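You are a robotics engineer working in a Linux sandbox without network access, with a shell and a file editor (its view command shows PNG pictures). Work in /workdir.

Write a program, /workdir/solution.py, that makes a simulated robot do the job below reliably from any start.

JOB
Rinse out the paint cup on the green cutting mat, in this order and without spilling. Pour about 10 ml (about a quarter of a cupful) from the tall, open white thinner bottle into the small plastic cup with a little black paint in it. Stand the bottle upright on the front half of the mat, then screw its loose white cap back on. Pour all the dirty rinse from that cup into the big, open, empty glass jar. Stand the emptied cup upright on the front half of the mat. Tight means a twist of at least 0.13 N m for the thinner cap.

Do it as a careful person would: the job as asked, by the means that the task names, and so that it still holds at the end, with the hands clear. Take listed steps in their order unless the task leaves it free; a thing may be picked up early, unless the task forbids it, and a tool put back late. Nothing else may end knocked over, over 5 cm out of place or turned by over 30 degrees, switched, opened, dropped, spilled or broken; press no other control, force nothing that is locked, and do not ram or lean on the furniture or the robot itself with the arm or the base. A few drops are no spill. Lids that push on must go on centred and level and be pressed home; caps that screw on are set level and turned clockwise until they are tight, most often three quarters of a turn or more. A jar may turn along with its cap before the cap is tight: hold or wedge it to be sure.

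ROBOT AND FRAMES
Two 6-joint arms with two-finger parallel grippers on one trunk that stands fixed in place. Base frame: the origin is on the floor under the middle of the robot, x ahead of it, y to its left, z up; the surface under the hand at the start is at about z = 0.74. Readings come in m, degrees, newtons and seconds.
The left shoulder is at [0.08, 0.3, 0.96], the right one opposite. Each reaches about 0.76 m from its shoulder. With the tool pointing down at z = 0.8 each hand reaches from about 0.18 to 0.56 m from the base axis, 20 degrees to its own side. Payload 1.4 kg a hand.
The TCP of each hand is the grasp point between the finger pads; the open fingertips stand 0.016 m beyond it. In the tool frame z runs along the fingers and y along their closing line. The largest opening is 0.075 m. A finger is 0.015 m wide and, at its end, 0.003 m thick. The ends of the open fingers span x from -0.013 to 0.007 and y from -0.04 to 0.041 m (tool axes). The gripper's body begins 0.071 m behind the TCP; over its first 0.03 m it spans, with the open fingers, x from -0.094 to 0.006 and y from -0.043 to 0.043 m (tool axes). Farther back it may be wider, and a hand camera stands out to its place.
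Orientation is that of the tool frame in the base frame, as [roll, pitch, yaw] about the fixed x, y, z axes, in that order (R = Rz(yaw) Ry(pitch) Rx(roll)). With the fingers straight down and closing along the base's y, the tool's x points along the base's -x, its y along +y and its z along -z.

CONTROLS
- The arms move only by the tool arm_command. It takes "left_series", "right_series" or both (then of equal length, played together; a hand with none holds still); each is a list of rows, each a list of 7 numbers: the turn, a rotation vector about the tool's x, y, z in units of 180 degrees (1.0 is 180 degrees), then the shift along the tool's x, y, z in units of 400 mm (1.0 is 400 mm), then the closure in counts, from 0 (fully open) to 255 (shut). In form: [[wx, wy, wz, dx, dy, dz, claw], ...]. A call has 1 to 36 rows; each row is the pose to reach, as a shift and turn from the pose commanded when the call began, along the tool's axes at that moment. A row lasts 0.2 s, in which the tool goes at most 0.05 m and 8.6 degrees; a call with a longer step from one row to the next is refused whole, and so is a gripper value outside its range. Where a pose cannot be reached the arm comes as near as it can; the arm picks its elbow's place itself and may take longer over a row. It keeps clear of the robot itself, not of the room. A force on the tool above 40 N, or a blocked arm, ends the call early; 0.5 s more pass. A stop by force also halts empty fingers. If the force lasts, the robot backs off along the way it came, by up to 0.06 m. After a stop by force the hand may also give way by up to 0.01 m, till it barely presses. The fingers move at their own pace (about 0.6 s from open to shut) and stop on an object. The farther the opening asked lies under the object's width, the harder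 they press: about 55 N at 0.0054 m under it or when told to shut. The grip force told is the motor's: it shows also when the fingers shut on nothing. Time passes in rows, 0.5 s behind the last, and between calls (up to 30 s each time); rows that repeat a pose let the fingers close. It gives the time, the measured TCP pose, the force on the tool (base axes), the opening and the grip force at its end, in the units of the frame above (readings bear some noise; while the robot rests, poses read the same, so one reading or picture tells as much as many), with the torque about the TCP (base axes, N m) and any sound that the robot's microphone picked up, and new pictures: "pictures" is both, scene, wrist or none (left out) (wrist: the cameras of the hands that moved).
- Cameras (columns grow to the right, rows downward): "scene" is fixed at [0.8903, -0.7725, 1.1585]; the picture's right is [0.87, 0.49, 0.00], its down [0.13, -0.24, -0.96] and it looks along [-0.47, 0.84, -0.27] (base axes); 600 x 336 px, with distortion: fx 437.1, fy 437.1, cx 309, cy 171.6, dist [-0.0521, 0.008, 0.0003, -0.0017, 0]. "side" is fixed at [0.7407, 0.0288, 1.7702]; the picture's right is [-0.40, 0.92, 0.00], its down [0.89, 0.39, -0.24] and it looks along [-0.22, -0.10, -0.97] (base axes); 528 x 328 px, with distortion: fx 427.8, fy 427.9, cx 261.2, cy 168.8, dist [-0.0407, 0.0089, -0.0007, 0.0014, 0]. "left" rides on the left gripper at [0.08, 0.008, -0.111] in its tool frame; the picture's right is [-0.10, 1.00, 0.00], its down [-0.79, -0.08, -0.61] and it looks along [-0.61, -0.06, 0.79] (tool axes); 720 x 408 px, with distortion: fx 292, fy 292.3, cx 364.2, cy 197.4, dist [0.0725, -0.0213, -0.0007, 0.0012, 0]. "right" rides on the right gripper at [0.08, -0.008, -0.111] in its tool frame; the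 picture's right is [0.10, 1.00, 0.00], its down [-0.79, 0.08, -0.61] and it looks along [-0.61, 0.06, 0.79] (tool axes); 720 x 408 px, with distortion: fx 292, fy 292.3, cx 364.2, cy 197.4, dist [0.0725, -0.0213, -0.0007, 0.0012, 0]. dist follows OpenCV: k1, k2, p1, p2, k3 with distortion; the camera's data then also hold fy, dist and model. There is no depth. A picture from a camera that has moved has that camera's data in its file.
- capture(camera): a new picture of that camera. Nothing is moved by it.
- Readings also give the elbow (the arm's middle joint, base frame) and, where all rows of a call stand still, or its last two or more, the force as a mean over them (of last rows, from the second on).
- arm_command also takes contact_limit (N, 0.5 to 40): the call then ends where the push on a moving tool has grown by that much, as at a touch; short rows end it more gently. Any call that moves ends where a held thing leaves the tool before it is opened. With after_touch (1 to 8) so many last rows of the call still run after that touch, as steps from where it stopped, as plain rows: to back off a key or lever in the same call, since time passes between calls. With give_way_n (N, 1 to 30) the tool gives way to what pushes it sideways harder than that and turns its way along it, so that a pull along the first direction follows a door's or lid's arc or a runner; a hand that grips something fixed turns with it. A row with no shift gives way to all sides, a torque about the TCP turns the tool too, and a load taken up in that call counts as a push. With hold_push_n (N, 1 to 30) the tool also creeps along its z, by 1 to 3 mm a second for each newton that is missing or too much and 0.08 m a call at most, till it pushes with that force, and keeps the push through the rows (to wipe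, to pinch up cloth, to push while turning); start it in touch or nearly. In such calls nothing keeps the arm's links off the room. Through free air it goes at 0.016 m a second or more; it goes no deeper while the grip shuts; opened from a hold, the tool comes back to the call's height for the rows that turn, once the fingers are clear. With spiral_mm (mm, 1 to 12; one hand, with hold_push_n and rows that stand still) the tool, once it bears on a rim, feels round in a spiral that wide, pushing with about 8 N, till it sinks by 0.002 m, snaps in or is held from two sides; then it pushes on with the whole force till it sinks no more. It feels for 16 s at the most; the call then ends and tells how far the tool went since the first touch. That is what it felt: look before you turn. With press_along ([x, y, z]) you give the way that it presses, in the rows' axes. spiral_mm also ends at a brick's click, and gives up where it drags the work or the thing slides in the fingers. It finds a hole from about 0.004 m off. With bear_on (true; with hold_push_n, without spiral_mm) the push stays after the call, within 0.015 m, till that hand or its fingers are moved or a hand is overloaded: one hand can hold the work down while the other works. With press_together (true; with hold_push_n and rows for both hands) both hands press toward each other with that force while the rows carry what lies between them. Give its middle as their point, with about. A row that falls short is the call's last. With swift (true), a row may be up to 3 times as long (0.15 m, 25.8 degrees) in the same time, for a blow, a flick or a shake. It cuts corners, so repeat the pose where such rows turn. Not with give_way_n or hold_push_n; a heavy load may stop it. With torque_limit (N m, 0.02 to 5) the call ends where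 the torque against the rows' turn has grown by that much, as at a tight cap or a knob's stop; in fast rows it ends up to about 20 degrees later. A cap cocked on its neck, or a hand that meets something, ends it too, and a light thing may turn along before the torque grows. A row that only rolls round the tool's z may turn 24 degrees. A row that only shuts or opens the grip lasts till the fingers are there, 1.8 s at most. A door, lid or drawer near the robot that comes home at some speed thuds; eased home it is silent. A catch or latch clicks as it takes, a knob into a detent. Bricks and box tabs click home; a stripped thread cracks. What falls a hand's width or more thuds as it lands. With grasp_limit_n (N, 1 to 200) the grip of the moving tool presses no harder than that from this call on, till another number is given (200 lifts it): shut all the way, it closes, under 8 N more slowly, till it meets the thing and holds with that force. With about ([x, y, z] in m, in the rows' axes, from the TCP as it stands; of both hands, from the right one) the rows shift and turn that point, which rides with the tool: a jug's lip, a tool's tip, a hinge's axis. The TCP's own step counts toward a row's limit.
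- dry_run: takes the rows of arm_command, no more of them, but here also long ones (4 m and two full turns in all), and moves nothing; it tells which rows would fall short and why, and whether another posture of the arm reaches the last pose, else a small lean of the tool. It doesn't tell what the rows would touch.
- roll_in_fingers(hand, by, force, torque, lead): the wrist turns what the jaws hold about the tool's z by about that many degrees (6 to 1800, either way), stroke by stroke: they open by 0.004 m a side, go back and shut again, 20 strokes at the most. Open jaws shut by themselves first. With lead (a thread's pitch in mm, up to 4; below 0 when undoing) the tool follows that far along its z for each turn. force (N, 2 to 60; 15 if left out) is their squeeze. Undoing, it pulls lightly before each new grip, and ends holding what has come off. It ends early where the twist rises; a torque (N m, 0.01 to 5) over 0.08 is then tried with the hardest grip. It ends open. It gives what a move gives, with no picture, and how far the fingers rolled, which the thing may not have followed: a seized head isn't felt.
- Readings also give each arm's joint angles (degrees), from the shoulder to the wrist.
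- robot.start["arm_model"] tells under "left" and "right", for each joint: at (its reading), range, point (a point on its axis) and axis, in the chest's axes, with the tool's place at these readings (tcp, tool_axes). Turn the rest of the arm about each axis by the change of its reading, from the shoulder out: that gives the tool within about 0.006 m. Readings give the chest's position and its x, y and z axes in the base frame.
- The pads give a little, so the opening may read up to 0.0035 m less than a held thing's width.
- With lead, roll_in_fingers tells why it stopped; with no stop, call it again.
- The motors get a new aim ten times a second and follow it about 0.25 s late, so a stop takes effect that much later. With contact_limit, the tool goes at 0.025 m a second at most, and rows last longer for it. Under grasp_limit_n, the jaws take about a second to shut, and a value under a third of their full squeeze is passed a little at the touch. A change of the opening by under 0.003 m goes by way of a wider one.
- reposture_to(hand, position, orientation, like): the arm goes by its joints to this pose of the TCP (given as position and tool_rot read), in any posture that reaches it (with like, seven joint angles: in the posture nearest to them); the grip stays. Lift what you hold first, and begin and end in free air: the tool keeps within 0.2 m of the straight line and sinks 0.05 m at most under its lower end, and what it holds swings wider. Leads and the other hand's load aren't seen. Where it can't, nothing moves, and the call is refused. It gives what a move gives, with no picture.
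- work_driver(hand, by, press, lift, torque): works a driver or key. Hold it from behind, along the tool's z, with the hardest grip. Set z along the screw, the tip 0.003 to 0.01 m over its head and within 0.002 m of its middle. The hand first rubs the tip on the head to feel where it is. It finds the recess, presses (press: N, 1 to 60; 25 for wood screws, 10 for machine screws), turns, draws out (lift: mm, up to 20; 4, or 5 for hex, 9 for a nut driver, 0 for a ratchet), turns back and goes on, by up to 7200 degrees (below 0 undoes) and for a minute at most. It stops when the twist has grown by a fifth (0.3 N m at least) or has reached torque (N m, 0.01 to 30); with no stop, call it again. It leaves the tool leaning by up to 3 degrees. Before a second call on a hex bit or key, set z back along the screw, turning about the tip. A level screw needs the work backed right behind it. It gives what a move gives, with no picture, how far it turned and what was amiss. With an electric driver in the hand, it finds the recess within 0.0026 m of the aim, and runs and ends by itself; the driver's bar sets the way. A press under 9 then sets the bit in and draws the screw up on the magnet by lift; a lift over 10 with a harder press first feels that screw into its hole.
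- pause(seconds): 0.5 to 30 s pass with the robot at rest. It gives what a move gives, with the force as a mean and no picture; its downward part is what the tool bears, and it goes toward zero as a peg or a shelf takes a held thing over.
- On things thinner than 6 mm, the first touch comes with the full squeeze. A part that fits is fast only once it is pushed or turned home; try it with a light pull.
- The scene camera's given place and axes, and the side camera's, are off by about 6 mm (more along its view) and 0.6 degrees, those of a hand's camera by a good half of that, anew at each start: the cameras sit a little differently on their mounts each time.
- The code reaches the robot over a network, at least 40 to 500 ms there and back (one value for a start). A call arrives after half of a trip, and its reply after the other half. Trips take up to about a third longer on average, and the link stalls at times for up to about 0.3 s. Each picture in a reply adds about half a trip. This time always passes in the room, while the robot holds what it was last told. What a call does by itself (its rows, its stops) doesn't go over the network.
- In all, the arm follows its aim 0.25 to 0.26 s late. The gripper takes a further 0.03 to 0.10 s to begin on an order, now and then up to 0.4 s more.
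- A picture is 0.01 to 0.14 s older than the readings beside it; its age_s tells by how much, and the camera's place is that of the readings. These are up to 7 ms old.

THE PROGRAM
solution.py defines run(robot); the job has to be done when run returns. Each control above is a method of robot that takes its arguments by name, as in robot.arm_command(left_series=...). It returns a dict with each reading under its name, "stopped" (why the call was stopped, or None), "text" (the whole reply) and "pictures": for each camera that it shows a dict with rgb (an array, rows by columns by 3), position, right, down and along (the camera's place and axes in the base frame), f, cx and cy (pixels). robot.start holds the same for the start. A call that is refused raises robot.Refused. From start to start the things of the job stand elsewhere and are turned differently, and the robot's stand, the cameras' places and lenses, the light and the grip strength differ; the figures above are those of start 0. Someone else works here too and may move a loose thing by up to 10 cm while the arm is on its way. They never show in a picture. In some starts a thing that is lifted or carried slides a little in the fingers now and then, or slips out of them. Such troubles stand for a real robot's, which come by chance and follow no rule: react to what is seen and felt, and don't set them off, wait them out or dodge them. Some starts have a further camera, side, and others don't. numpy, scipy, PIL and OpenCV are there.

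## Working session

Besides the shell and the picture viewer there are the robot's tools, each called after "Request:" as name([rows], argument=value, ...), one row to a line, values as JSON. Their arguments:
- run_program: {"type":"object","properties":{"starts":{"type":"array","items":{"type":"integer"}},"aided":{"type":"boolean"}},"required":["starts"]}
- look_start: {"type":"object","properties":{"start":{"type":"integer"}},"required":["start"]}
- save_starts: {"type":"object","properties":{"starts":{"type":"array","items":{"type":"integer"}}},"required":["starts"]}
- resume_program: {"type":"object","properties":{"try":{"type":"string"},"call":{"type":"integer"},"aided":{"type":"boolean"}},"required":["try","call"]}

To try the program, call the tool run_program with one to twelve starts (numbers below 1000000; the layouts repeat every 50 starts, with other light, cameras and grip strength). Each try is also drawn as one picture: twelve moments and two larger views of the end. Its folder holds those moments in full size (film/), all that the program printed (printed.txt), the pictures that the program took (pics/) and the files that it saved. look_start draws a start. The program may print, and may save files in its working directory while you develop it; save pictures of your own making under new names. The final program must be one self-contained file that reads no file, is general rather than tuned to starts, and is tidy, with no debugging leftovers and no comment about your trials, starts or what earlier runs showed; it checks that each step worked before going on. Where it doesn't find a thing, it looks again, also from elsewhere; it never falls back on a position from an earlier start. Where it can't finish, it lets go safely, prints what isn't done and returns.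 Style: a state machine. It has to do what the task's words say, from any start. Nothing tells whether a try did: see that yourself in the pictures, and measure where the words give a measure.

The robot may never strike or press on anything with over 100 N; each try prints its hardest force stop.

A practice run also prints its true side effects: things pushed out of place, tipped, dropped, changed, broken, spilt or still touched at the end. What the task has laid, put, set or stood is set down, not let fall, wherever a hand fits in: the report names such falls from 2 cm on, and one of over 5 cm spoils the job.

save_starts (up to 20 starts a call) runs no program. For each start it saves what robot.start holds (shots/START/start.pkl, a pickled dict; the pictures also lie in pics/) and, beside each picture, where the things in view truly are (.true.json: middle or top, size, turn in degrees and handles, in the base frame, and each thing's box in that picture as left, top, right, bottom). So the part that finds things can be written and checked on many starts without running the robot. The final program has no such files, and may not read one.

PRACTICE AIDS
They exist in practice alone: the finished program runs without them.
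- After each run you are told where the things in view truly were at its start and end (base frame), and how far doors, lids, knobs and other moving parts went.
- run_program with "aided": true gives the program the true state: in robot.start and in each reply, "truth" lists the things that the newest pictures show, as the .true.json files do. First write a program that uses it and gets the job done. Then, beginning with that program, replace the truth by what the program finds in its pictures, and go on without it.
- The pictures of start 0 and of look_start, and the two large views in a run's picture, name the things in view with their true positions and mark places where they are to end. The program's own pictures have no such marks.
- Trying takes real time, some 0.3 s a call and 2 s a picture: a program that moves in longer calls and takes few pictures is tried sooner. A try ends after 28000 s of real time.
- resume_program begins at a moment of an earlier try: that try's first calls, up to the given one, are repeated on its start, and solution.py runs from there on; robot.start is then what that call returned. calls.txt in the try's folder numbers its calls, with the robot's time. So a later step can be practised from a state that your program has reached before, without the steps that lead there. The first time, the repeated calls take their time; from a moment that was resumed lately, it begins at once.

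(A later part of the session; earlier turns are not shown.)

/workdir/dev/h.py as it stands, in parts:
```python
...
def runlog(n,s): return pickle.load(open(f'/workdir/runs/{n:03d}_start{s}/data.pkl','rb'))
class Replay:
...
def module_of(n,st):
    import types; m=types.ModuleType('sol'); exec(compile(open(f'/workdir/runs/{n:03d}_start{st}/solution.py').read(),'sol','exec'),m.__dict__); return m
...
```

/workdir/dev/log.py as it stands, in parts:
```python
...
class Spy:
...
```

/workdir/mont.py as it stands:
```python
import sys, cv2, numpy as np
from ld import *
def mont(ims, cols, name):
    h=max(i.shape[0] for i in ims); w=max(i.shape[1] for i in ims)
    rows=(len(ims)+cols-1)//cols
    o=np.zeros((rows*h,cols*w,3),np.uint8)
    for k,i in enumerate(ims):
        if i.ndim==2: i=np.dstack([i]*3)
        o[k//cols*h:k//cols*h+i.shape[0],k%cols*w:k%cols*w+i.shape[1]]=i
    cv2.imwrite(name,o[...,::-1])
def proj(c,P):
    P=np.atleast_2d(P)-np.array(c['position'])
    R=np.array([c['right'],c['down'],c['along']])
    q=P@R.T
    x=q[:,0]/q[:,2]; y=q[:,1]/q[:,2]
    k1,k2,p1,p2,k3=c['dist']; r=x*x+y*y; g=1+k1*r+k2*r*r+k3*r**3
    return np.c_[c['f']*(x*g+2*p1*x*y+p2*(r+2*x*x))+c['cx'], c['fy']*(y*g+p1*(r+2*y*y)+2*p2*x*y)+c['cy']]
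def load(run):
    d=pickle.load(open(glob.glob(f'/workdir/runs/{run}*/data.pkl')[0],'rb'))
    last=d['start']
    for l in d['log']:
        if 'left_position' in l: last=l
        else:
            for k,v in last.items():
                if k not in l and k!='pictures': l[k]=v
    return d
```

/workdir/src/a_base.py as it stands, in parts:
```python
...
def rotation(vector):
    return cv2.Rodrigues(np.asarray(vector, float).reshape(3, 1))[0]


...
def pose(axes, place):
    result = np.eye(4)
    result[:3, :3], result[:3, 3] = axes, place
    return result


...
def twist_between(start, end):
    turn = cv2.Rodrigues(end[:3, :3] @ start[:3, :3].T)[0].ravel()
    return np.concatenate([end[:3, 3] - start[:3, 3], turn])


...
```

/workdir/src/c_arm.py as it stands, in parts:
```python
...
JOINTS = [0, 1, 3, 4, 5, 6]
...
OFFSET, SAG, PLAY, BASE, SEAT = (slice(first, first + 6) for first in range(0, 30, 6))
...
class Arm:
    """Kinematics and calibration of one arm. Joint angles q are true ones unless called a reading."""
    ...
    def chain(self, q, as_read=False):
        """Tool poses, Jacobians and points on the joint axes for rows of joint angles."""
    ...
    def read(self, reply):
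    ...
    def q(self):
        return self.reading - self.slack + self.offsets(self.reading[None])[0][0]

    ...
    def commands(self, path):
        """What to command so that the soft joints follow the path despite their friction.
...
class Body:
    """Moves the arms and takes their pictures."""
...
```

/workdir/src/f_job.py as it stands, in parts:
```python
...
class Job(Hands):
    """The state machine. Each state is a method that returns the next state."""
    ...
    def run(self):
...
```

View /workdir/runs/045_start625/film.png

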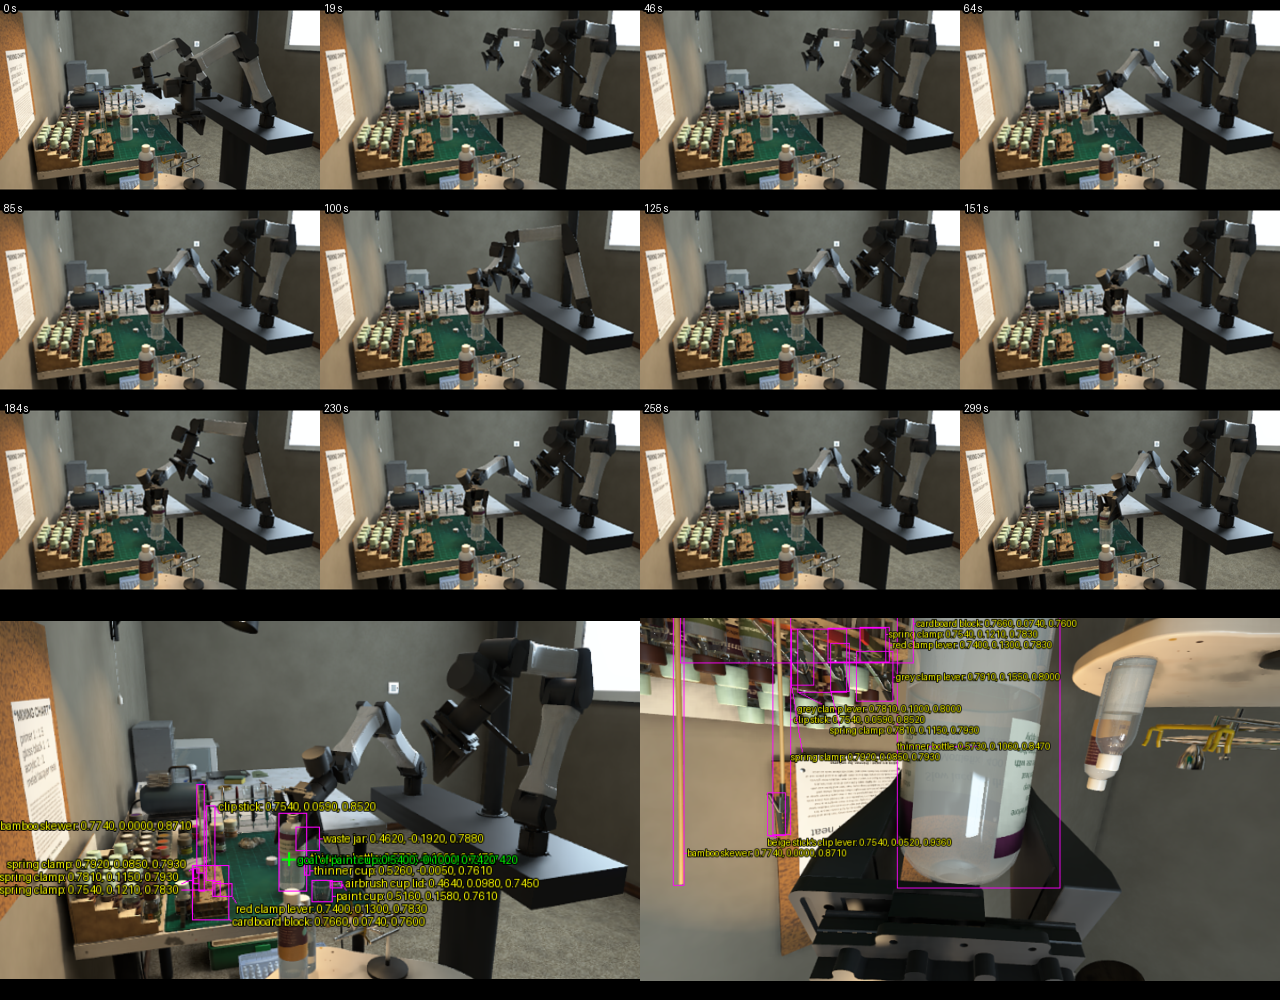

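```bash
cd /workdir && cat src/c_arm.py
```

```text
# --------------------------------------------------------------------------- arms

JOINTS = [0, 1, 3, 4, 5, 6]
# How far each joint trails its command while it slides against its friction.
FRICTION_LAG = np.radians([0.14, 0.65, 0.40, 0.22, 0.18, 0.20])
STIFFNESS = np.array([75, 75, 75, 17, 10, 8])  # N m a radian
# How far each link trails its motor.
BACKLASH = np.radians([0.15, 0.04, 0.01, 0.01, 0.03, 0.03])
HAND_MIDDLE = np.array([-0.035, 0, -0.1])
# Calibration terms: the joints' offsets, sag and play, and twists of the arm's base and of the camera's seat.
OFFSET, SAG, PLAY, BASE, SEAT = (slice(first, first + 6) for first in range(0, 30, 6))
CALIBRATION_SPREAD = np.concatenate([np.radians([0.4, 0.7, 0.9, 2.5, 2.5, 2.5]), np.radians([0, 0.15, 0.15, 0.2, 0.1, 0]),
                                     np.radians([0.05, 0.03, 0.04, 0.05, 0.08, 0.08]),
                                     [0.0025, 0.0025, 0.002], np.radians([0.3, 0.5, 0]),
                                     [0.0006] * 3, np.radians([0.3] * 3)])
USUAL_SAG = np.radians([0, -0.27, 0, -0.35, -0.05, 0])
USUAL_LEAN = np.radians([0, -0.8, 0])


class Arm:
    """Kinematics and calibration of one arm. Joint angles q are true ones unless called a reading."""

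    def __init__(self, side, start):
        self.side = side
        model = start["arm_model"][side]
        chest = pose(np.array(start["chest axes"]).T, start["chest position"] - TABLE_HEIGHT * UP)
        self.home = np.radians(model["at"])[JOINTS]
        self.limits = np.radians(model["range"])[JOINTS].T
        self.axes = unit(np.array(model["axis"])[JOINTS]) @ chest[:3, :3].T
        self.points = transform(chest, np.array(model["point"])[JOINTS])
        self.home_tool = chest @ pose(Rotation.from_matrix(np.array(model["tool_axes"]).T).as_matrix(), model["tcp"])
        self.terms = np.concatenate([np.zeros(6), USUAL_SAG, np.zeros(9), USUAL_LEAN, np.zeros(6)])
        self.home_levers = self.levers(self.home[None], HAND_MIDDLE)
        # The readings are more nearly right about the TCP's place than about the tool's turn.
        spread = np.diag(CALIBRATION_SPREAD)
        spread[BASE][:3] -= self.chain(self.home[None])[1][0, :3] @ spread[OFFSET]
        self.covariance = spread @ spread.T
        self.reading, self.slack = self.home, np.zeros(6)
        self.read(start)
        self.mount = inverse(self.chain(self.reading[None], as_read=True)[0][0]) @ View(start["pictures"][side]).pose
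        self.command, self.sliding = self.reading.copy(), np.zeros(6)
        self.claw = 0
        self.held, self.grip, self.width = None, None, None
        self.way_out = None
        self.lift, self.lift_point = 0.0, np.zeros(3)
        self.berth = 0.0

    def chain(self, q, as_read=False):
        """Tool poses, Jacobians and points on the joint axes for rows of joint angles."""
        base = np.eye(4) if as_read else nudged(self.home_tool, self.terms[BASE]) @ inverse(self.home_tool)
        turn, shift = np.tile(base[:3, :3], (len(q), 1, 1)), np.tile(base[:3, 3], (len(q), 1))
        axes, points = [], []
        for axis, point, angle in zip(self.axes, self.points, (q - self.home).T):
            axes.append(turn @ axis)
            points.append(turn @ point + shift)
            turn = turn @ Rotation.from_rotvec(angle[:, None] * axis).as_matrix()
            shift = points[-1] - turn @ point
        tools = np.tile(np.eye(4), (len(q), 1, 1))
        tools[:, :3, :3], tools[:, :3, 3] = turn, shift
        tools = tools @ self.home_tool
        axes, points = np.stack(axes, 1), np.stack(points, 1)
        slopes = np.concatenate([np.cross(axes, tools[:, None, :3, 3] - points), axes], 2)
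        return tools, slopes.transpose(0, 2, 1), points

    def levers(self, q, point):
        """The lever arm, about each joint, of an upward force at a point of the tool frame."""
        tools, slopes, _ = self.chain(q)
        return slopes[:, 2] + np.einsum("nij,ni->nj", slopes[:, 3:], np.cross(tools[:, :3, :3] @ point, UP))

    def solve(self, goals):
        """Joint angles for tool poses, and by how many degrees each stays inside the arm's limits."""
        goals = np.array(goals).reshape(-1, 4, 4)
        places = goals[:, :3, 3]
        q = np.tile(self.home, (len(goals), 1))
        reach, home_reach = places - self.points[0], self.home_tool[:3, 3] - self.points[0]
        q[:, 0] += self.axes[0, 2] * (np.arctan2(reach[:, 1], reach[:, 0]) - np.arctan2(*home_reach[1::-1]))
        low, high = self.limits + (np.maximum(self.terms[OFFSET], 0), np.minimum(self.terms[OFFSET], 0))
        low[2] = np.radians(22)  # keeps the elbow bent
        weights = np.array([1, 1, 1, 0.2, 0.2, 0.2])
        busy = np.ones(len(goals), bool)
        for _ in range(30):
            tools, slopes, _ = self.chain(q[busy])
            turns = Rotation.from_matrix(goals[busy, :3, :3] @ tools[:, :3, :3].transpose(0, 2, 1)).as_rotvec()
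            miss = np.column_stack([places[busy] - tools[:, :3, 3], turns]) * weights
            size = np.linalg.norm(miss, axis=1)
            slopes = (slopes * weights[:, None]).transpose(0, 2, 1)
            damping = (1e-7 + 0.05 * size ** 2)[:, None, None] * np.eye(6)
            step = np.linalg.solve(slopes @ slopes.transpose(0, 2, 1) + damping, slopes @ miss[..., None])[..., 0]
            q[busy] = np.clip(q[busy] + step / np.maximum(1, 2 * np.abs(step).max(1, keepdims=True)), low, high)
            busy[busy] = size > 1e-4
            if not busy.any():
                break
        margins = np.degrees(np.minimum(q - low, high - q))
        margins[:, 2] /= 2  # a nearly straight elbow has little reach to spare
        return q, np.where(busy, -1, margins.min(1))

    def reach(self, goals):
        """Joint angles for tool poses that must all be within reach."""
        q, margins = self.solve(goals)
        if margins.min() < 0:
            raise Setback(f"the {self.side} arm cannot reach so far")
        return q

    def offsets(self, q):
        """True joint angles less their readings, and how that varies with the sag terms."""
        lever = (self.levers(q, HAND_MIDDLE) - self.home_levers) / 0.3
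        return self.terms[OFFSET] + self.terms[SAG] * lever + self.terms[PLAY], lever

    def read(self, reply):
        joints = np.radians(reply[self.side + "_joint angles"])[JOINTS]
        tools, slopes, _ = self.chain(joints[None], as_read=True)
        slope = slopes[0, :3]
        miss = reply[self.side + "_position"] - TABLE_HEIGHT * UP - tools[0, :3, 3]
        joints += slope.T @ np.linalg.solve(slope @ slope.T + 0.02 * np.eye(3), miss)
        kept = np.ones(len(self.terms))
        kept[PLAY] = 0.95 * np.exp(-np.abs(joints - self.reading) / np.radians(15))
        self.terms *= kept
        self.covariance = self.covariance * np.outer(kept, kept) + np.diag((1 - kept ** 2) * CALIBRATION_SPREAD ** 2)
        self.reading, self.slack = joints, np.clip(self.slack + joints - self.reading, -BACKLASH, BACKLASH)
        self.opening = reply[self.side + "_gripper_width"]
        self.force = np.array(reply[self.side + "_force"])
        self.torque = np.array(reply[self.side + "_ft_torque"])

    @property
    def q(self):
        return self.reading - self.slack + self.offsets(self.reading[None])[0][0]

    @property
    def tool(self):
        return self.chain(self.q[None])[0][0]

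    @property
    def load(self):
        """The pose of the held thing."""
        return self.tool @ self.grip

    @property
    def still_holds(self):
        return self.held is not None and abs(self.opening - self.width) < 0.005

    def camera_for(self, tool):
        return tool @ nudged(np.eye(4), self.terms[SEAT]) @ self.mount

    def camera_slope(self):
        """How the camera's pose changes with the calibration terms."""
        tool, slope = self.tool, np.zeros((6, len(self.terms)))
        joints = self.chain(self.q[None])[1][0]
        slope[:, OFFSET] = slope[:, PLAY] = joints
        slope[:, SAG] = joints * self.offsets(self.reading[None])[1]
        slope[:, BASE] = np.eye(6)
        slope[:3, BASE][:, 3:] = np.cross(np.eye(3), (tool - self.home_tool)[:3, 3]).T
        slope[:, SEAT] = np.kron(np.eye(2), tool[:3, :3])
        slope[:3] += np.cross(slope[3:].T, (self.camera_for(tool) - tool)[:3, 3]).T
        return slope

    def learn(self, camera, noise):
        """Adjusts the calibration to a measured camera pose with the covariance noise."""
        before = self.terms.copy()
        for _ in range(3):
            slope = self.camera_slope()
            gain = self.covariance @ slope.T @ np.linalg.inv(slope @ self.covariance @ slope.T + noise)
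            miss = twist_between(self.camera_for(self.tool), camera)
            self.terms = before + gain @ (miss + slope @ (self.terms - before))
        self.covariance = self.covariance - gain @ slope @ self.covariance

    def locate(self, picture, origin):
        """Makes a view of a picture from this hand, and learns from the grid in it.

        origin is a crossing of the grid; the first picture that shows the grid fixes it.
        """
        view = View(picture)
        view.pose = self.camera_for(self.tool)
        slope = self.camera_slope()
        floor = np.diag([0.0001] * 3 + [0.0003] * 3) ** 2
        found = locate_on_grid(view, slope @ self.covariance @ slope.T + floor)
        if found:
            camera, information, crossing = found
            noise = np.linalg.inv(information + np.eye(6)) + floor
            # Turn and height come first: they tell which cell of the grid lies under the camera.
            self.learn(camera, 4 * noise + np.diag([1, 1, 0, 0, 0, 0]))
            slide = (self.camera_for(self.tool) - camera)[:2, 3]
            origin = crossing + slide if origin is None else origin
            slide += off_grid(origin - crossing - slide)
            self.learn(shifted(camera, [*slide, 0]), noise)
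        view.pose, view.on_grid = self.camera_for(self.tool), bool(found)
        view.attach(self.tool, self.opening)
        return view, origin

    def commands(self, path):
        """What to command so that the soft joints follow the path despite their friction.

        The tool then also pulls upward with self.lift newtons at self.lift_point.
        """
        readings, result = path - self.offsets(path)[0], []
        for previous, reading in zip([self.reading - self.slack, *readings], readings):
            self.sliding = np.clip(self.sliding + (reading - previous) / np.radians(0.15), -1, 1)
            result.append(reading + (FRICTION_LAG + BACKLASH) * self.sliding)
        return result + self.lift * self.levers(path, self.lift_point) / STIFFNESS

    def rows(self, commands):
        tools = self.chain(np.vstack([self.command, commands]), as_read=True)[0]
        steps = inverse(tools[0]) @ tools[1:]
        return [[*map(float, rotation_vector(step[:3, :3]) / np.pi), *map(float, step[:3, 3] / 0.4), self.claw]
                for step in steps]

    def timed(self, route, pace):
        """Joint angles, one set a row, that run through the route with a soft start and stop.

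        At pace 1 the tool goes up to 0.035 m or 6 degrees in a row.
        """
        route = np.vstack([self.q, route])
        fine = np.vstack([np.linspace(a, b, 12, endpoint=False) for a, b in zip(route, route[1:])] + [route[-1]])
        tools = self.chain(fine)[0]
        twists = np.array([twist_between(a, b) for a, b in zip(tools, tools[1:])])
        effort = np.max([np.linalg.norm(twists[:, :3], axis=1) / 0.035,
                         np.linalg.norm(twists[:, 3:], axis=1) / np.radians(6),
                         np.abs(np.diff(fine, axis=0)).max(1) / np.radians(10)], 0)
        along = np.concatenate([[0], np.cumsum(effort / pace + 1e-9)])
        count = int(along[-1] + min(3, 1 + 3 * along[-1]))
        speeds = np.minimum(np.minimum(np.arange(count), np.arange(count)[::-1]) + 1, 3)
        marks = np.cumsum(speeds) / speeds.sum() * along[-1]
        return np.column_stack([np.interp(marks, along, joint) for joint in fine.T])


def straight(start, end, point=(0, 0, 0)):
    """Poses from start (left out) to end that carry the given point of the frame along a line."""
    a, b = transform(start, point), transform(end, point)
    turn = twist_between(start, end)[3:]
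    count = int(max(distance(a, b) / 0.015, np.linalg.norm(turn) / np.radians(6))) + 1
    result = []
    for share in np.arange(1, count + 1) / count:
        axes = rotation(share * turn) @ start[:3, :3]
        result.append(pose(axes, a + share * (b - a) - axes @ point))
    return result


def through(*poses):
    return [step for start, end in zip(poses, poses[1:]) for step in straight(start, end)]


class Body:
    """Moves the arms and takes their pictures."""

    def __init__(self, robot):
        self.robot = robot
        self.left, self.right = self.arms = [Arm(side, robot.start) for side in ("left", "right")]
        self.origin = None

    def other(self, arm):
        return self.left if arm is self.right else self.right

    def call(self, control, commands, **options):
        try:
            return control(**{arm.side + "_series": arm.rows(rows) for arm, rows in commands.items()}, **options)
        except self.robot.Refused as refusal:
            for arm in commands:
                arm.command = arm.reading.copy()
            raise Setback(f"a move was refused ({refusal})") from refusal

    def rehearse(self, commands):
        """The robot knows its own bulk best. If it would halt the move, the arms keep a wider berth from then on."""
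        if "would meet" in self.call(self.robot.dry_run, commands)["text"]:
            for arm in self.arms:
                arm.berth += 0.005
            raise Setback("the robot would meet itself")

    def send(self, commands, **options):
        """Sends rows of joint commands; raises Stop if the robot does not play them out."""
        reply = self.call(self.robot.arm_command, commands, **options)
        for arm in self.arms:
            arm.read(reply)
        stop = reply["stopped"]
        for arm, rows in commands.items():
            arm.command = np.array(arm.reading if reply["stopped"] else rows[-1])
            if not reply["stopped"] and f"{arm.side} hand out of reach" in reply["text"]:
                arm.command = arm.reading + FRICTION_LAG * arm.sliding
                if np.abs(arm.command - rows[-1]).max() > np.radians(2.5):
                    stop = f"the {arm.side} arm fell short"
        if stop:
            raise Stop(stop)
        return reply

    def play(self, paths, learn=0.5, rest=0, **options):
        """Plays timed paths. The share learn of a miss at their end is made up for from then on."""
        count = max(map(len, paths.values())) + rest
        paths = {arm: np.pad(path, ((0, count - len(path)), (0, 0)), "edge") for arm, path in paths.items()}
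        commands = {arm: arm.commands(path) for arm, path in paths.items()}
        for first in range(0, count, 36):
            part = {arm: rows[first:first + 36] for arm, rows in commands.items()}
            self.rehearse(part)
            reply = self.send(part, **options)
        for arm, path in paths.items():
            arm.command += learn * np.clip(arm.q - path[-1], -0.02, 0.02)
        return reply

    def inch(self, arm, joints, axes, shift):
        """Shifts the tool a little along some axes by as many joints; friction holds the other joints still."""
        steps = np.zeros(6)
        steps[joints] = np.linalg.solve(arm.chain(arm.q[None])[1][0][np.ix_(axes, joints)], shift)
        steps = np.where(np.abs(steps) < np.radians(0.06), 0, np.clip(steps, -0.05, 0.05))
        sliding = np.where(steps, np.sign(steps), arm.sliding)
        start = arm.command + 0.8 * FRICTION_LAG * (sliding - arm.sliding)
        arm.sliding = sliding
        self.send({arm: np.linspace(start, start + steps, 2 + int(np.linalg.norm(shift) / 0.0015))})

    def follow(self, arm, poses, pace=1.0, **options):
        return self.play({arm: arm.timed(arm.reach(poses), pace)}, **options)

    def move(self, arm, goal, pace=1.0, **options):
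        return self.follow(arm, straight(arm.tool, goal), pace, **options)

    def wait(self, arm, rows=2, **options):
        return self.send({arm: np.tile(arm.command, (rows, 1))}, **options)

    def set_grip(self, arm, opening, force=200):
        arm.claw = int(round(255 * (1 - opening / FULL_OPENING)))
        try:
            self.wait(arm, grasp_limit_n=force)
        except Stop:
            self.wait(arm)

    def look(self, arm, picture=None):
        picture = picture or self.robot.capture(camera=arm.side)["pictures"][arm.side]
        view, self.origin = arm.locate(picture, self.origin)
        return view
```

```bash
cd /workdir/dev && cat > b1.py <<'EOF'
from h import *
import sys
n,s=map(int,sys.argv[1:3]); d=runlog(n,s)
side=sys.argv[3]
for i,(name,k,r) in enumerate(d['calls']):
    if name=='arm_command' and side+'_series' in k and int(sys.argv[4])<=i+1<=int(sys.argv[5]):
        rows=np.array(k[side+'_series'])
        print(i+1,len(rows),'t',r['time'],'pos',r[side+'_position'],'q',np.array(r[side+'_joint angles'])[JOINTS],'F',r[side+'_force'],'T',r[side+'_ft_torque'],(r['stopped'] or '')[:20])
EOF
python3 b1.py 45 625 right 14 170; python3 - <<'EOF'
import sys; sys.path.insert(0,'/workdir/dev')
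from h import *
d=runlog(45,625)
for c in (26,27,37,38): print(c,d['calls'][c-1][0],d['calls'][c-1][2]['text'][:700]); print()
EOF
```

```text
15 15 t 50.0 pos [0.5552, -0.0224, 0.9208] q [30.3 33.1 89.1  5.2 94.6  4.8] F [-3.4, -2.4, 1.1] T [-0.09, 0.08, 0.09] 
18 8 t 52.4 pos [0.5645, -0.0224, 0.916] q [ 30.4  34.9 115.3 -52.   96.1   2.7] F [1.9, 1.4, 1.3] T [-0.1, 0.09, 0.01] 
21 15 t 56.2 pos [0.6332, 0.0046, 0.9131] q [ 29.1  47.7  93.3 -44.3  95.1   2.5] F [-4.8, -1.7, 0.4] T [0.01, -0.06, -0.07] 
23 11 t 59.1 pos [0.6322, 0.0043, 0.9088] q [ 29.1  47.9  93.6 -44.4  94.9   2.6] F [-5.6, -2.0, 1.2] T [0.01, -0.09, -0.03] 
25 2 t 60.6 pos [0.633, 0.0057, 0.9102] q [ 29.1  48.   93.1 -44.   94.6   2.6] F [-3.6, -2.1, 0.8] T [0.02, -0.05, -0.04] 
27 12 t 64.2 pos [0.6288, 0.0029, 0.939] q [ 29.   42.7  91.3 -33.2  94.5   2.7] F [0.4, 0.2, -1.8] T [0.04, -0.09, 0.01] stopped in row 12 (r
38 22 t 84.6 pos [0.5084, 0.1682, 0.9619] q [ 39.3  44.3  83.5 -27.   59.  -10.6] F [-0.6, -0.1, -0.9] T [0.07, -0.08, -0.05] stopped in row 22 (r
67 9 t 127.2 pos [0.5126, 0.178, 0.9563] q [ 36.   54.6  62.3  -8.   37.2 -24.7] F [-7.8, -4.6, -2.6] T [0.07, -0.05, -0.09] 
70 12 t 130.3 pos [0.5438, 0.1636, 0.9457] q [ 38.9  50.8  64.4   3.1  57.7 -58.4] F [6.5, 3.2, -2.5] T [0.07, 0.11, 0.01] 
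73 11 t 133.9 pos [0.5535, 0.1536, 0.8742] q [ 43.2  54.2  78.4 -15.8  78.  -78.6] F [0.0, -0.6, -0.6] T [0.09, 0.03, -0.02] stopped in row 11 (r
75 20 t 138.6 pos [0.5122, 0.1769, 0.955] q [ 36.2  53.9  63.2  -7.   38.3 -27. ] F [0.0, 0.2, -0.2] T [0.0, -0.02, -0.1] 
86 3 t 163.3 pos [0.5124, 0.1759, 0.9526] q [ 36.   53.9  63.5  -7.5  38.3 -26.4] F [-5.1, -4.1, -1.2] T [0.01, -0.08, -0.04] 
89 12 t 166.6 pos [0.545, 0.1636, 0.9437] q [ 39.2  50.8  64.8   2.6  59.3 -58.7] F [7.1, 4.8, -2.3] T [0.06, 0.11, 0.02] 
92 11 t 170.2 pos [0.5529, 0.1563, 0.877] q [ 43.6  54.1  78.3 -16.3  78.5 -78.3] F [0.0, 0.0, -0.6] T [0.07, 0.06, 0.0] stopped in row 11 (r
94 20 t 174.8 pos [0.5126, 0.1787, 0.9563] q [ 36.4  53.8  63.2  -7.3  39.1 -27. ] F [0.3, 2.6, 0.0] T [-0.03, -0.03, -0.02] 
105 3 t 200.2 pos [0.5134, 0.177, 0.9512] q [ 36.2  54.3  63.1  -7.1  38.8 -26.7] F [-5.2, -3.2, -0.9] T [-0.01, -0.04, -0.1] 
108 12 t 203.4 pos [0.5447, 0.1646, 0.9437] q [ 39.3  50.8  64.9   2.1  59.1 -58.8] F [6.5, 4.5, -1.7] T [0.02, 0.16, 0.04] 
111 11 t 207.0 pos [0.5537, 0.1577, 0.8773] q [ 44.3  54.5  77.2 -15.1  81.  -78.5] F [0.7, -0.6, 0.1] T [0.11, 0.03, -0.01] stopped in row 11 (r
113 20 t 211.7 pos [0.5118, 0.1805, 0.9492] q [ 36.9  54.8  60.3  -1.8  40.5 -29.2] F [-8.3, -5.6, -1.4] T [-0.04, -0.1, -0.08] 
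124 13 t 233.4 pos [0.5038, 0.1713, 0.9562] q [ 42.5  42.5  87.7 -29.5  71.2  -8. ] F [8.9, 7.2, -4.4] T [-0.07, 0.04, 0.05] 
127 15 t 237.2 pos [0.5399, 0.157, 0.9525] q [ 41.3  50.3  58.1  15.2  69.  -54.6] F [-6.1, -5.8, -2.0] T [0.14, 0.02, -0.01] 
130 13 t 240.7 pos [0.5592, 0.1645, 0.8678] q [ 44.7  60.7  57.8  11.   82.1 -86.7] F [6.7, 4.9, -2.6] T [0.05, 0.15, 0.01] 
137 23 t 250.1 pos [0.5595, 0.1649, 0.8761] q [ 44.6  60.3  56.6  12.6  81.7 -86.3] F [0.6, 0.6, -0.8] T [0.06, 0.03, 0.0] stopped in row 23 (r
141 24 t 258.4 pos [0.5076, 0.1745, 0.9585] q [ 42.7  43.2  84.9 -26.3  72.   -8.4] F [5.6, 6.0, -3.4] T [0.0, -0.02, 0.05] 
159 6 t 288.1 pos [0.5099, 0.1755, 0.9627] q [ 40.3  45.   79.4 -20.7  60.9 -13.5] F [-2.6, -1.4, -0.9] T [-0.03, -0.03, -0.02] 
162 15 t 292.5 pos [0.5394, 0.1615, 0.9291] q [ 40.4  59.6  41.6  31.2  62.8 -64. ] F [1.2, 0.7, -0.7] T [0.1, -0.01, 0.02] stopped in row 15 (r
165 26 t 299.1 pos [0.5598, 0.1356, 0.9291] q [ 42.3  47.3  83.3 -27.8  95.6   2. ] F [-0.2, 0.4, -0.3] T [0.07, -0.03, 0.01] stopped in row 26 (r
26 dry_run every row is in reach

27 arm_command time: 64.2
left_position: [0.3038, 0.314, 1.0591]
left_tool_rot: [-179.5, 40.3, 137.5]
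left_force: [-1.0, 0.2, -0.7]
left_mean force: [1.4, 0.16, 1.01]
left_ft_torque: [0.0, 0.02, -0.03]
left_gripper_width: 0.0749
left_gripper_force: 0.0
left_joint angles: [-18.9, -19.4, 0.0, 106.1, 71.7, 55.1, -54.7]
left_elbow: [-0.004, 0.2779, 1.2089]
right_position: [0.6288, 0.0029, 0.939]
right_tool_rot: [170.2, 79.1, -165.6]
right_force: [0.4, 0.2, -1.8]
right_mean force: [1.53, 0.87, -5.32]
right_ft_torque: [0.04, -0.09, 0.01]
right_gripper_width: 0.0598
right_gripper_force: 39.2
right_joint angles: [29.0, 42.7, 0.0, 91.3, -33.2, 94.5, 2.7]
right_elbow: [0.2341, -0.2041, 1.154]
right joints allow a tu

37 dry_run every row is in reach

38 arm_command time: 84.6
left_position: [0.3039, 0.3149, 1.06]
left_tool_rot: [-179.8, 40.8, 137.6]
left_force: [0.9, 0.2, 0.0]
left_ft_torque: [0.01, 0.02, -0.03]
left_gripper_width: 0.0749
left_gripper_force: 0.1
left_joint angles: [-19.3, -19.7, 0.0, 106.2, 71.4, 54.8, -54.7]
left_elbow: [-0.0051, 0.2769, 1.2089]
right_position: [0.5084, 0.1682, 0.9619]
right_tool_rot: [-152.1, 79.5, -80.9]
right_force: [-0.6, -0.1, -0.9]
right_ft_torque: [0.07, -0.08, -0.05]
right_gripper_width: 0.0598
right_gripper_force: 39.1
right_joint angles: [39.3, 44.3, 0.0, 83.5, -27.0, 59.0, -10.6]
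right_elbow: [0.2181, -0.171, 1.1489]
right joints allow a turn about the tool's z of: [130.0, -100.0]
chest position: [0.0, -0.0
```

```bash
cd /workdir && grep -l "blocked" runs/*/printed.txt; grep -h "blocked" runs/0[0-3]*/printed.txt | sort | uniq -c; grep -c "meet itself" runs/0[24]*/printed.txt | grep -v ":0"
```

```text
runs/045_start625/printed.txt
runs/045_start625/printed.txt:5
```

```bash
cd /workdir/dev && cat > b2.py <<'EOF'
from h import *
import sys
n,s=map(int,sys.argv[1:3]); last=int(sys.argv[3])
m=module_of(n,s); r=Replay(n,s); r.calls=r.calls[:last]; m.note=lambda *a,**k:None; m.print=lambda *a:None
old=m.Body.send
def send(self,commands,**o):
    try: return old(self,commands,**o)
    finally:
        for arm,rows in commands.items():
            if arm.held=='bottle' or len(sys.argv)>4:
                T=arm.chain(np.array([rows[-1],arm.reading]),as_read=True)[0]; tw=m.twist_between(T[0],T[1])
                print(r.k,arm.side[0],len(rows),'cmd',np.degrees(rows[-1]).round(1),'rd-cmd',np.degrees(arm.reading-rows[-1]).round(1),'mm',(tw[:3]*1000).round(0),'deg',np.degrees(np.linalg.norm(tw[3:])).round(1),'STOP' if r.calls[r.k-1][2]['stopped'] else '')
m.Body.send=send
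j=m.Job(m.Spy(r))
try: j.run()
except EOFError: pass
for a in j.body.arms: print(a.side,np.degrees(a.terms[OFFSET]).round(1))
EOF
python3 b2.py 45 625 165; python3 - <<'EOF'
import sys; sys.path.insert(0,'/workdir/dev')
from h import *
d=runlog(45,625)
for c in (27,38,73): print(c,d['calls'][c-1][2]['text'][690:]); print()
EOF
```

```text
27 r 12 cmd [ 28.9  40.1  90.2 -37.   94.4   2.5] rd-cmd [0.1 2.6 1.1 3.8 0.1 0.2] mm [ -8.  -3. -53.] deg 7.6 STOP
38 r 22 cmd [ 39.7  45.   83.4 -29.7  57.9 -10.6] rd-cmd [-0.4 -0.6  0.1  2.7  1.1 -0. ] mm [ 3. -7. -4.] deg 2.7 STOP
67 r 9 cmd [ 35.6  54.8  61.3  -7.3  36.3 -25.1] rd-cmd [ 0.3 -0.2  1.  -0.7  0.9  0.4] mm [-2.  2. -3.] deg 0.7 
70 r 12 cmd [ 39.3  48.8  64.    1.9  58.3 -59.1] rd-cmd [-0.4  2.   0.4  1.2 -0.6  0.7] mm [ -2.  -5. -30.] deg 3.9 
73 r 11 cmd [ 43.6  53.8  78.5 -20.1  79.1 -80.5] rd-cmd [-0.4  0.3 -0.1  4.4 -1.1  1.9] mm [ -6.  -7. -21.] deg 5.4 STOP
75 r 20 cmd [ 35.8  54.9  62.   -7.1  36.9 -25.8] rd-cmd [ 0.4 -1.   1.2  0.1  1.4 -1.2] mm [-1.  1.  1.] deg 1.5 
86 r 3 cmd [ 35.8  54.6  61.8  -7.3  37.3 -25.4] rd-cmd [ 0.2 -0.6  1.8 -0.2  1.  -1. ] mm [-2. -1. -6.] deg 1.0 
89 r 12 cmd [ 39.5  48.7  64.7   0.9  59.3 -59.4] rd-cmd [-0.2  2.1  0.1  1.6  0.   0.7] mm [ -1.  -4. -31.] deg 4.3 
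92 r 11 cmd [ 43.9  53.9  78.6 -20.9  79.6 -80.6] rd-cmd [-0.3  0.3 -0.3  4.6 -1.1  2.3] mm [ -6.  -6. -20.] deg 5.6 STOP
94 r 20 cmd [ 36.   54.8  62.2  -7.5  37.6 -25.8] rd-cmd [ 0.4 -1.   1.   0.2  1.5 -1.2] mm [-1.  1.  2.] deg 1.6 
105 r 3 cmd [ 36.   54.8  61.2  -6.9  37.5 -25.9] rd-cmd [ 0.2 -0.5  1.8 -0.2  1.3 -0.9] mm [-2. -1. -7.] deg 1.3 
108 r 12 cmd [ 39.6  48.9  64.2   1.2  59.6 -59.6] rd-cmd [-0.3  2.   0.8  0.9 -0.5  0.8] mm [ -2.  -5. -32.] deg 4.2 
111 r 11 cmd [ 44.6  54.4  77.5 -19.9  82.2 -80.3] rd-cmd [-0.4  0.1 -0.3  4.8 -1.2  1.8] mm [ -5.  -6. -19.] deg 5.3 STOP
113 r 20 cmd [ 36.5  55.6  58.7  -2.1  38.8 -28. ] rd-cmd [ 0.5 -0.8  1.6  0.3  1.7 -1.2] mm [-2. -0. -4.] deg 1.6 
124 r 13 cmd [ 42.9  40.6  87.3 -30.4  71.7  -7.1] rd-cmd [-0.4  1.9  0.4  0.9 -0.5 -0.9] mm [  1.  -4. -27.] deg 3.0 
127 r 15 cmd [ 41.6  51.2  55.8  16.1  69.3 -55.7] rd-cmd [-0.2 -0.9  2.3 -0.9 -0.3  1.1] mm [-3. -4. -5.] deg 1.4 
130 r 13 cmd [ 44.9  59.   57.7   9.1  82.8 -87.8] rd-cmd [-0.2  1.7  0.1  1.9 -0.7  1.1] mm [ -5.  -6. -28.] deg 4.1 
137 r 23 cmd [ 44.2  59.1  55.7  10.2  82.1 -87.4] rd-cmd [ 0.4  1.1  0.9  2.4 -0.4  1.1] mm [-12.  -4. -29.] deg 4.7 STOP
141 r 24 cmd [ 43.1  41.4  84.4 -26.9  72.1  -7.4] rd-cmd [-0.4  1.7  0.5  0.6 -0.1 -1. ] mm [  2.  -4. -25.] deg 2.7 
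159 r 6 cmd [ 40.1  45.5  78.  -20.8  60.1 -13.6] rd-cmd [ 0.2 -0.5  1.4  0.1  0.9  0.1] mm [-3. -2. -6.] deg 1.3 
162 r 15 cmd [ 40.7  59.7  38.6  30.   63.1 -65.2] rd-cmd [-0.3 -0.1  3.   1.2 -0.3  1.2] mm [ -7. -10. -25.] deg 4.8 STOP
165 r 26 cmd [ 42.7  46.3  83.4 -31.   96.4   2.7] rd-cmd [-0.3  1.  -0.1  3.2 -0.8 -0.7] mm [ -2.  -5. -23.] deg 4.2 STOP
left [ 0.1  1.  -0.2  1.7  0.4 -3. ]
right [-0.1 -0.5  1.6  8.7 -2.5 -1.2]
27 allow a turn about the tool's z of: [110.0, -120.0]
chest position: [0.0001, -0.0001, 0.96]
chest axes: [[1.0, 0.0, -0.0001], [0.0, 1.0, 0.0], [0.0001, 0.0, 1.0]]
stops so far: 1
stopped in row 12 (right hand): the arm was blocked; the commanded pose is now the measured one

38 [0.0, -0.0001, 0.96]
chest axes: [[1.0, 0.0, 0.0], [0.0, 1.0, 0.0], [0.0, 0.0, 1.0]]
stops so far: 2
stopped in row 22 (right hand): the arm was blocked; the commanded pose is now the measured one

73 , -0.0001, 0.96]
chest axes: [[1.0, 0.0, 0.0], [0.0, 1.0, 0.0], [0.0, 0.0, 1.0]]
stops so far: 3
stopped in row 11 (right hand): the arm was blocked; the commanded pose is now the measured one
```

```bash
cd /workdir/dev && python3 b2.py 45 634 52; python3 b2.py 45 622 70
```

```text
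27 r 12 cmd [ 21.1  50.1  72.5 -18.3  60.6 -11.3] rd-cmd [-0.1  2.5  0.   2.7  0.2 -0.2] mm [ -5.  -4. -38.] deg 5.2 
31 r 16 cmd [ 33.5  53.9  66.5  -6.4  40.5 -23. ] rd-cmd [-0.3 -0.6  0.9  1.4  0.9  0.4] mm [-0. -6. -4.] deg 2.3 
34 r 12 cmd [ 36.9  48.9  66.2   5.6  62.5 -56.6] rd-cmd [-0.2  2.1  0.2  1.7 -0.5  0.6] mm [ -5.  -5. -31.] deg 4.4 
37 r 11 cmd [ 41.4  55.4  77.3 -12.7  83.  -78.1] rd-cmd [-0.2  0.2 -0.4  2.7 -1.   1.2] mm [ -4.  -3. -10.] deg 3.1 
44 r 23 cmd [ 40.8  54.   76.6 -12.3  83.  -77.6] rd-cmd [ 0.2  2.3  0.9  1.  -0.3  0.6] mm [-10.  -4. -37.] deg 4.4 
48 r 23 cmd [ 40.6  53.9  76.6 -12.3  82.9 -77.6] rd-cmd [0.4 2.1 1.3 0.8 0.2 0.8] mm [-12.  -4. -37.] deg 4.4 
52 r 23 cmd [ 40.6  53.9  76.6 -12.2  82.9 -77.6] rd-cmd [ 0.3  2.3  1.2  0.7 -0.1  0.7] mm [-11.  -4. -38.] deg 4.3 
left [ 0.1  0.1  0.3  3.6 -2.7  2.6]
right [ 0.3  0.4 -0.5  2.2  0.9  1.8]
27 r 12 cmd [ 25.   47.9  79.  -21.2  88.   -2.7] rd-cmd [ 0.1  1.6  0.4 -0.8 -0.1  0.1] mm [ -2.   1. -18.] deg 1.2 STOP
60 r 12 cmd [ 25.2  46.6  81.1 -22.5  87.9  -2.6] rd-cmd [0.2 1.9 1.4 1.6 0.2 0.2] mm [-10.  -3. -37.] deg 4.9 
64 r 20 cmd [ 33.5  51.2  74.7 -13.7  49.7 -16.7] rd-cmd [-0.1 -0.3  0.4  2.   1.   0.5] mm [-1. -5. -6.] deg 2.6 
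67 r 12 cmd [ 37.   47.3  71.    3.7  70.5 -50.3] rd-cmd [-0.1  1.7  0.5  1.2 -0.5  0.5] mm [ -6.  -4. -26.] deg 3.7 
70 r 11 cmd [ 41.9  56.2  76.3  -8.6  91.6 -72.1] rd-cmd [-0.2 -0.   0.2  1.5 -1.   1.4] mm [-4. -3. -8.] deg 2.4 
left [-0.2  1.5 -0.5  1.1 -0.5  6. ]
right [ 0.2  1.5  1.2 -3.3  1.1  3.2]
```

```bash
cd /workdir/dev && cat > b3.py <<'EOF'
from h import *
import sys
def errs(n,s):
    d=runlog(n,s); st=dict(d['start']); r=Replay(n,s); out=[]
    arms={k:Arm(k,r.start) for k in ('left','right')}
    C={k:a.chain(a.reading[None],True)[0][0] for k,a in arms.items()}; fresh={k:0 for k in arms}
    for i,(name,k,rep) in enumerate(d['calls']):
        if name!='arm_command': continue
        for side,a in arms.items():
            if side+'_series' not in k: continue
            row=np.array(k[side+'_series'][-1]); C[side]=C[side]@pose(rotation(row[:3]*np.pi),row[3:6]*0.4)
            a.read(rep); q=a.reading.copy()
            for _ in range(6):
                T,J,_=a.chain(q[None],True); q+=np.linalg.lstsq(J[0],twist_between(T[0],C[side]),rcond=None)[0]
            T=a.chain(a.reading[None],True)[0][0]; tw=twist_between(C[side],T)
            out.append((i+1,side,np.degrees(a.reading-q),np.linalg.norm(tw[:3])*1000,np.degrees(np.linalg.norm(tw[3:])),rep['stopped'] or '',fresh[side],rep[side+'_gripper_width'],np.degrees(a.reading)))
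            if rep['stopped'] or 'out of reach' in rep['text']: C[side]=T; fresh[side]=1
    return out
if __name__=='__main__':
  for a in sys.argv[1:]:
    n,s=map(int,a.split(':')); o=errs(n,s)
    for side in ('left','right'):
        e=[x for x in o if x[1]==side and not x[5]]
        E=np.array([x[2] for x in e]); print(a,side[0],'max',np.abs(E).max(0).round(1),'mm %.0f deg %.1f'%(max(x[3] for x in e),max(x[4] for x in e)),end=' | ')
    print()
    if len(sys.argv)==2:
        for x in o:
            if x[1]=='right': print(x[0],x[2].round(2),'%.0f %.1f'%x[3:5],x[5][30:52],x[6],x[7])
EOF
python3 b3.py 45:625; python3 b3.py 45:{421,549,622,628,632,634,635,639,642,646,647} 27:{504,513,519,523,526,530,537,541}
```

```text
45:625 l max [1.9 3.2 2.5 2.2 3.3 2.2] mm 16 deg 3.6 | 45:625 r max [0.5 1.7 3.4 2.1 1.7 1.5] mm 26 deg 3.3 | 
2 [-0.11  0.5  -0.08  0.32 -0.25  0.11] 3 0.8  0 0.0749
4 [ 0.3  -0.63  0.67 -0.54  0.61  0.36] 1 0.7  0 0.0749
8 [ 0.21  0.51 -0.81  1.45  0.39 -0.23] 3 1.1  0 0.0749
15 [-0.31 -0.63  0.31  0.28 -0.42 -0.25] 4 0.2  0 0.0749
18 [ 0.14 -0.19 -0.38  0.51  0.19  0.04] 3 0.1  0 0.0749
21 [ 0.21 -0.79  0.58 -0.57  0.53 -0.03] 7 0.8  0 0.0749
23 [ 0.19 -0.73  0.85 -0.88  0.44 -0.2 ] 5 0.8  0 0.0749
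25 [ 0.19 -0.66  0.36 -0.48  0.14 -0.2 ] 7 0.8  0 0.0598
27 [ 0.23  2.54  1.5   3.44  0.36 -0.07] 55 7.5 : the arm was blocked; 0 0.0598
38 [-0.4  -0.63  0.14  2.74  1.15 -0.  ] 9 2.7 : the arm was blocked; 1 0.0598
67 [ 0.35 -0.2   0.96 -0.72  0.94  0.4 ] 4 0.7  1 0.0598
70 [-0.28  1.7   0.48  0.61 -0.56  0.69] 25 3.3  1 0.0598
73 [-0.41  0.51 -0.35  3.78 -1.36  1.77] 20 4.8 : the arm was blocked; 1 0.0598
75 [ 0.43 -0.98  1.15  0.06  1.42 -1.17] 2 1.5  1 0.0598
86 [ 0.38 -1.21  2.26 -0.74  1.26 -1.46] 3 1.6  1 0.0598
89 [0.   0.98 1.42 0.04 0.49 0.06] 23 2.5  1 0.0598
92 [-0.28  0.14 -0.08  3.26 -0.77  1.37] 16 3.9 : the arm was blocked; 1 0.0593
94 [ 0.43 -0.98  1.02  0.16  1.52 -1.18] 2 1.6  1 0.0593
105 [ 0.4  -1.11  2.27 -0.72  1.6  -1.35] 4 1.7  1 0.0593
108 [-0.08  0.9   2.03 -0.63  0.11  0.24] 25 2.4  1 0.0593
111 [-0.36  0.06  0.01  3.2  -0.91  0.99] 15 3.6 : the arm was blocked; 1 0.0588
113 [ 0.48 -0.81  1.57  0.28  1.71 -1.22] 5 1.6  1 0.0585
124 [-0.13  1.62  0.8   0.19 -0.16 -1.43] 25 2.5  1 0.0585
127 [-0.05 -1.45  3.39 -2.08  0.17  0.38] 5 0.4  1 0.0585
130 [-0.08  1.09  0.95  0.37 -0.21  0.44] 22 2.5  1 0.0585
137 [0.5  0.66 1.8  1.09 0.19 0.39] 28 3.6 : the arm was blocked; 1 0.0585
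141 [-0.35  1.74  0.48  0.62 -0.09 -0.99] 26 2.7  1 0.0585
159 [ 0.24 -0.42  1.46 -0.19  0.86 -0.3 ] 7 1.0  1 0.0585
162 [-0.26 -0.88  4.12  0.05 -0.01  0.87] 24 3.8 : the arm was blocked; 1 0.0585
165 [-0.34  1.01 -0.12  3.18 -0.8  -0.68] 24 4.2 : the arm was blocked; 1 0.0575
45:421 l max [1.  1.1 1.1 0.8 1.4 1. ] mm 8 deg 1.4 | 45:421 r max [0.5 2.1 1.3 2.7 2.6 1.2] mm 38 deg 4.9 | 
45:549 l max [0.5 2.  1.3 2.8 1.6 1.2] mm 35 deg 4.8 | 45:549 r max [0.4 1.3 1.7 1.2 0.9 0.8] mm 14 deg 2.5 | 
45:622 l max [1.  1.4 1.2 1.  1.  0.9] mm 7 deg 1.4 | 45:622 r max [0.6 2.4 1.4 3.1 1.1 1.6] mm 43 deg 5.2 | 
45:628 l max [0.7 2.  1.1 2.9 1.3 1.4] mm 34 deg 4.6 | 45:628 r max [0.8 1.8 1.2 2.1 1.  2.1] mm 19 deg 4.2 | 
45:632 l max [1.5 2.2 1.9 2.9 1.8 1.7] mm 36 deg 4.8 | 45:632 r max [0.5 1.5 1.4 1.6 2.3 1.3] mm 20 deg 4.5 | 
45:634 l max [0.7 1.6 1.  1.8 1.3 1.1] mm 10 deg 1.5 | 45:634 r max [0.6 2.3 1.8 3.  1.5 1.2] mm 42 deg 5.2 | 
45:635 l max [0.8 2.5 3.4 3.6 1.2 1.7] mm 39 deg 4.9 | 45:635 r max [0.7 1.9 1.1 2.4 1.4 1.4] mm 24 deg 4.4 | 
45:639 l max [1.1 2.2 2.  3.  1.4 1.1] mm 44 deg 5.2 | 45:639 r max [0.6 1.8 1.5 1.7 1.  1.3] mm 19 deg 3.4 | 
45:642 l max [0.9 2.3 1.7 3.3 2.1 1.1] mm 38 deg 4.7 | 45:642 r max [0.5 1.4 1.2 0.9 1.1 1.5] mm 14 deg 2.4 | 
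45:646 l max [1.  2.1 1.1 2.8 1.7 1.4] mm 36 deg 4.9 | 45:646 r max [0.6 2.  1.5 1.1 1.8 1.1] mm 17 deg 3.0 | 
45:647 l max [0.7 2.3 1.3 2.8 1.4 1.2] mm 35 deg 4.4 | 45:647 r max [0.5 1.6 1.9 1.5 0.8 1.3] mm 21 deg 3.1 | 
27:504 l max [0.9 1.8 1.7 2.9 1.4 1.1] mm 34 deg 4.9 | 27:504 r max [0.6 1.7 1.6 1.8 2.7 1. ] mm 21 deg 4.2 | 
27:513 l max [0.7 2.  1.2 2.8 1.5 1.1] mm 30 deg 4.6 | 27:513 r max [1.  1.6 1.3 3.1 1.1 1.8] mm 18 deg 3.6 | 
27:519 l max [1.4 2.  1.5 2.8 2.2 1.7] mm 41 deg 4.7 | 27:519 r max [0.5 1.6 1.5 3.5 1.7 0.8] mm 27 deg 5.9 | 
27:523 l max [1.1 2.8 5.3 3.5 1.5 1.3] mm 40 deg 4.7 | 27:523 r max [0.6 1.3 1.4 1.3 0.8 1.8] mm 16 deg 2.5 | 
27:526 l max [2.3 2.2 2.9 3.1 1.7 1.8] mm 36 deg 5.0 | 27:526 r max [0.6 1.6 1.5 1.3 2.2 1.1] mm 19 deg 2.4 | 
27:530 l max [0.6 2.3 2.5 3.3 1.6 0.8] mm 36 deg 4.5 | 27:530 r max [0.7 1.8 2.8 2.3 3.  1. ] mm 23 deg 5.4 | 
27:537 l max [0.7 2.2 2.  3.2 1.5 1.2] mm 42 deg 5.2 | 27:537 r max [0.5 1.4 1.3 3.3 2.2 0.7] mm 25 deg 5.6 | 
27:541 l max [0.8 2.4 1.3 2.8 1.6 1.4] mm 37 deg 4.3 | 27:541 r max [0.9 1.7 1.8 2.2 1.5 1.5] mm 23 deg 4.5 | 
```

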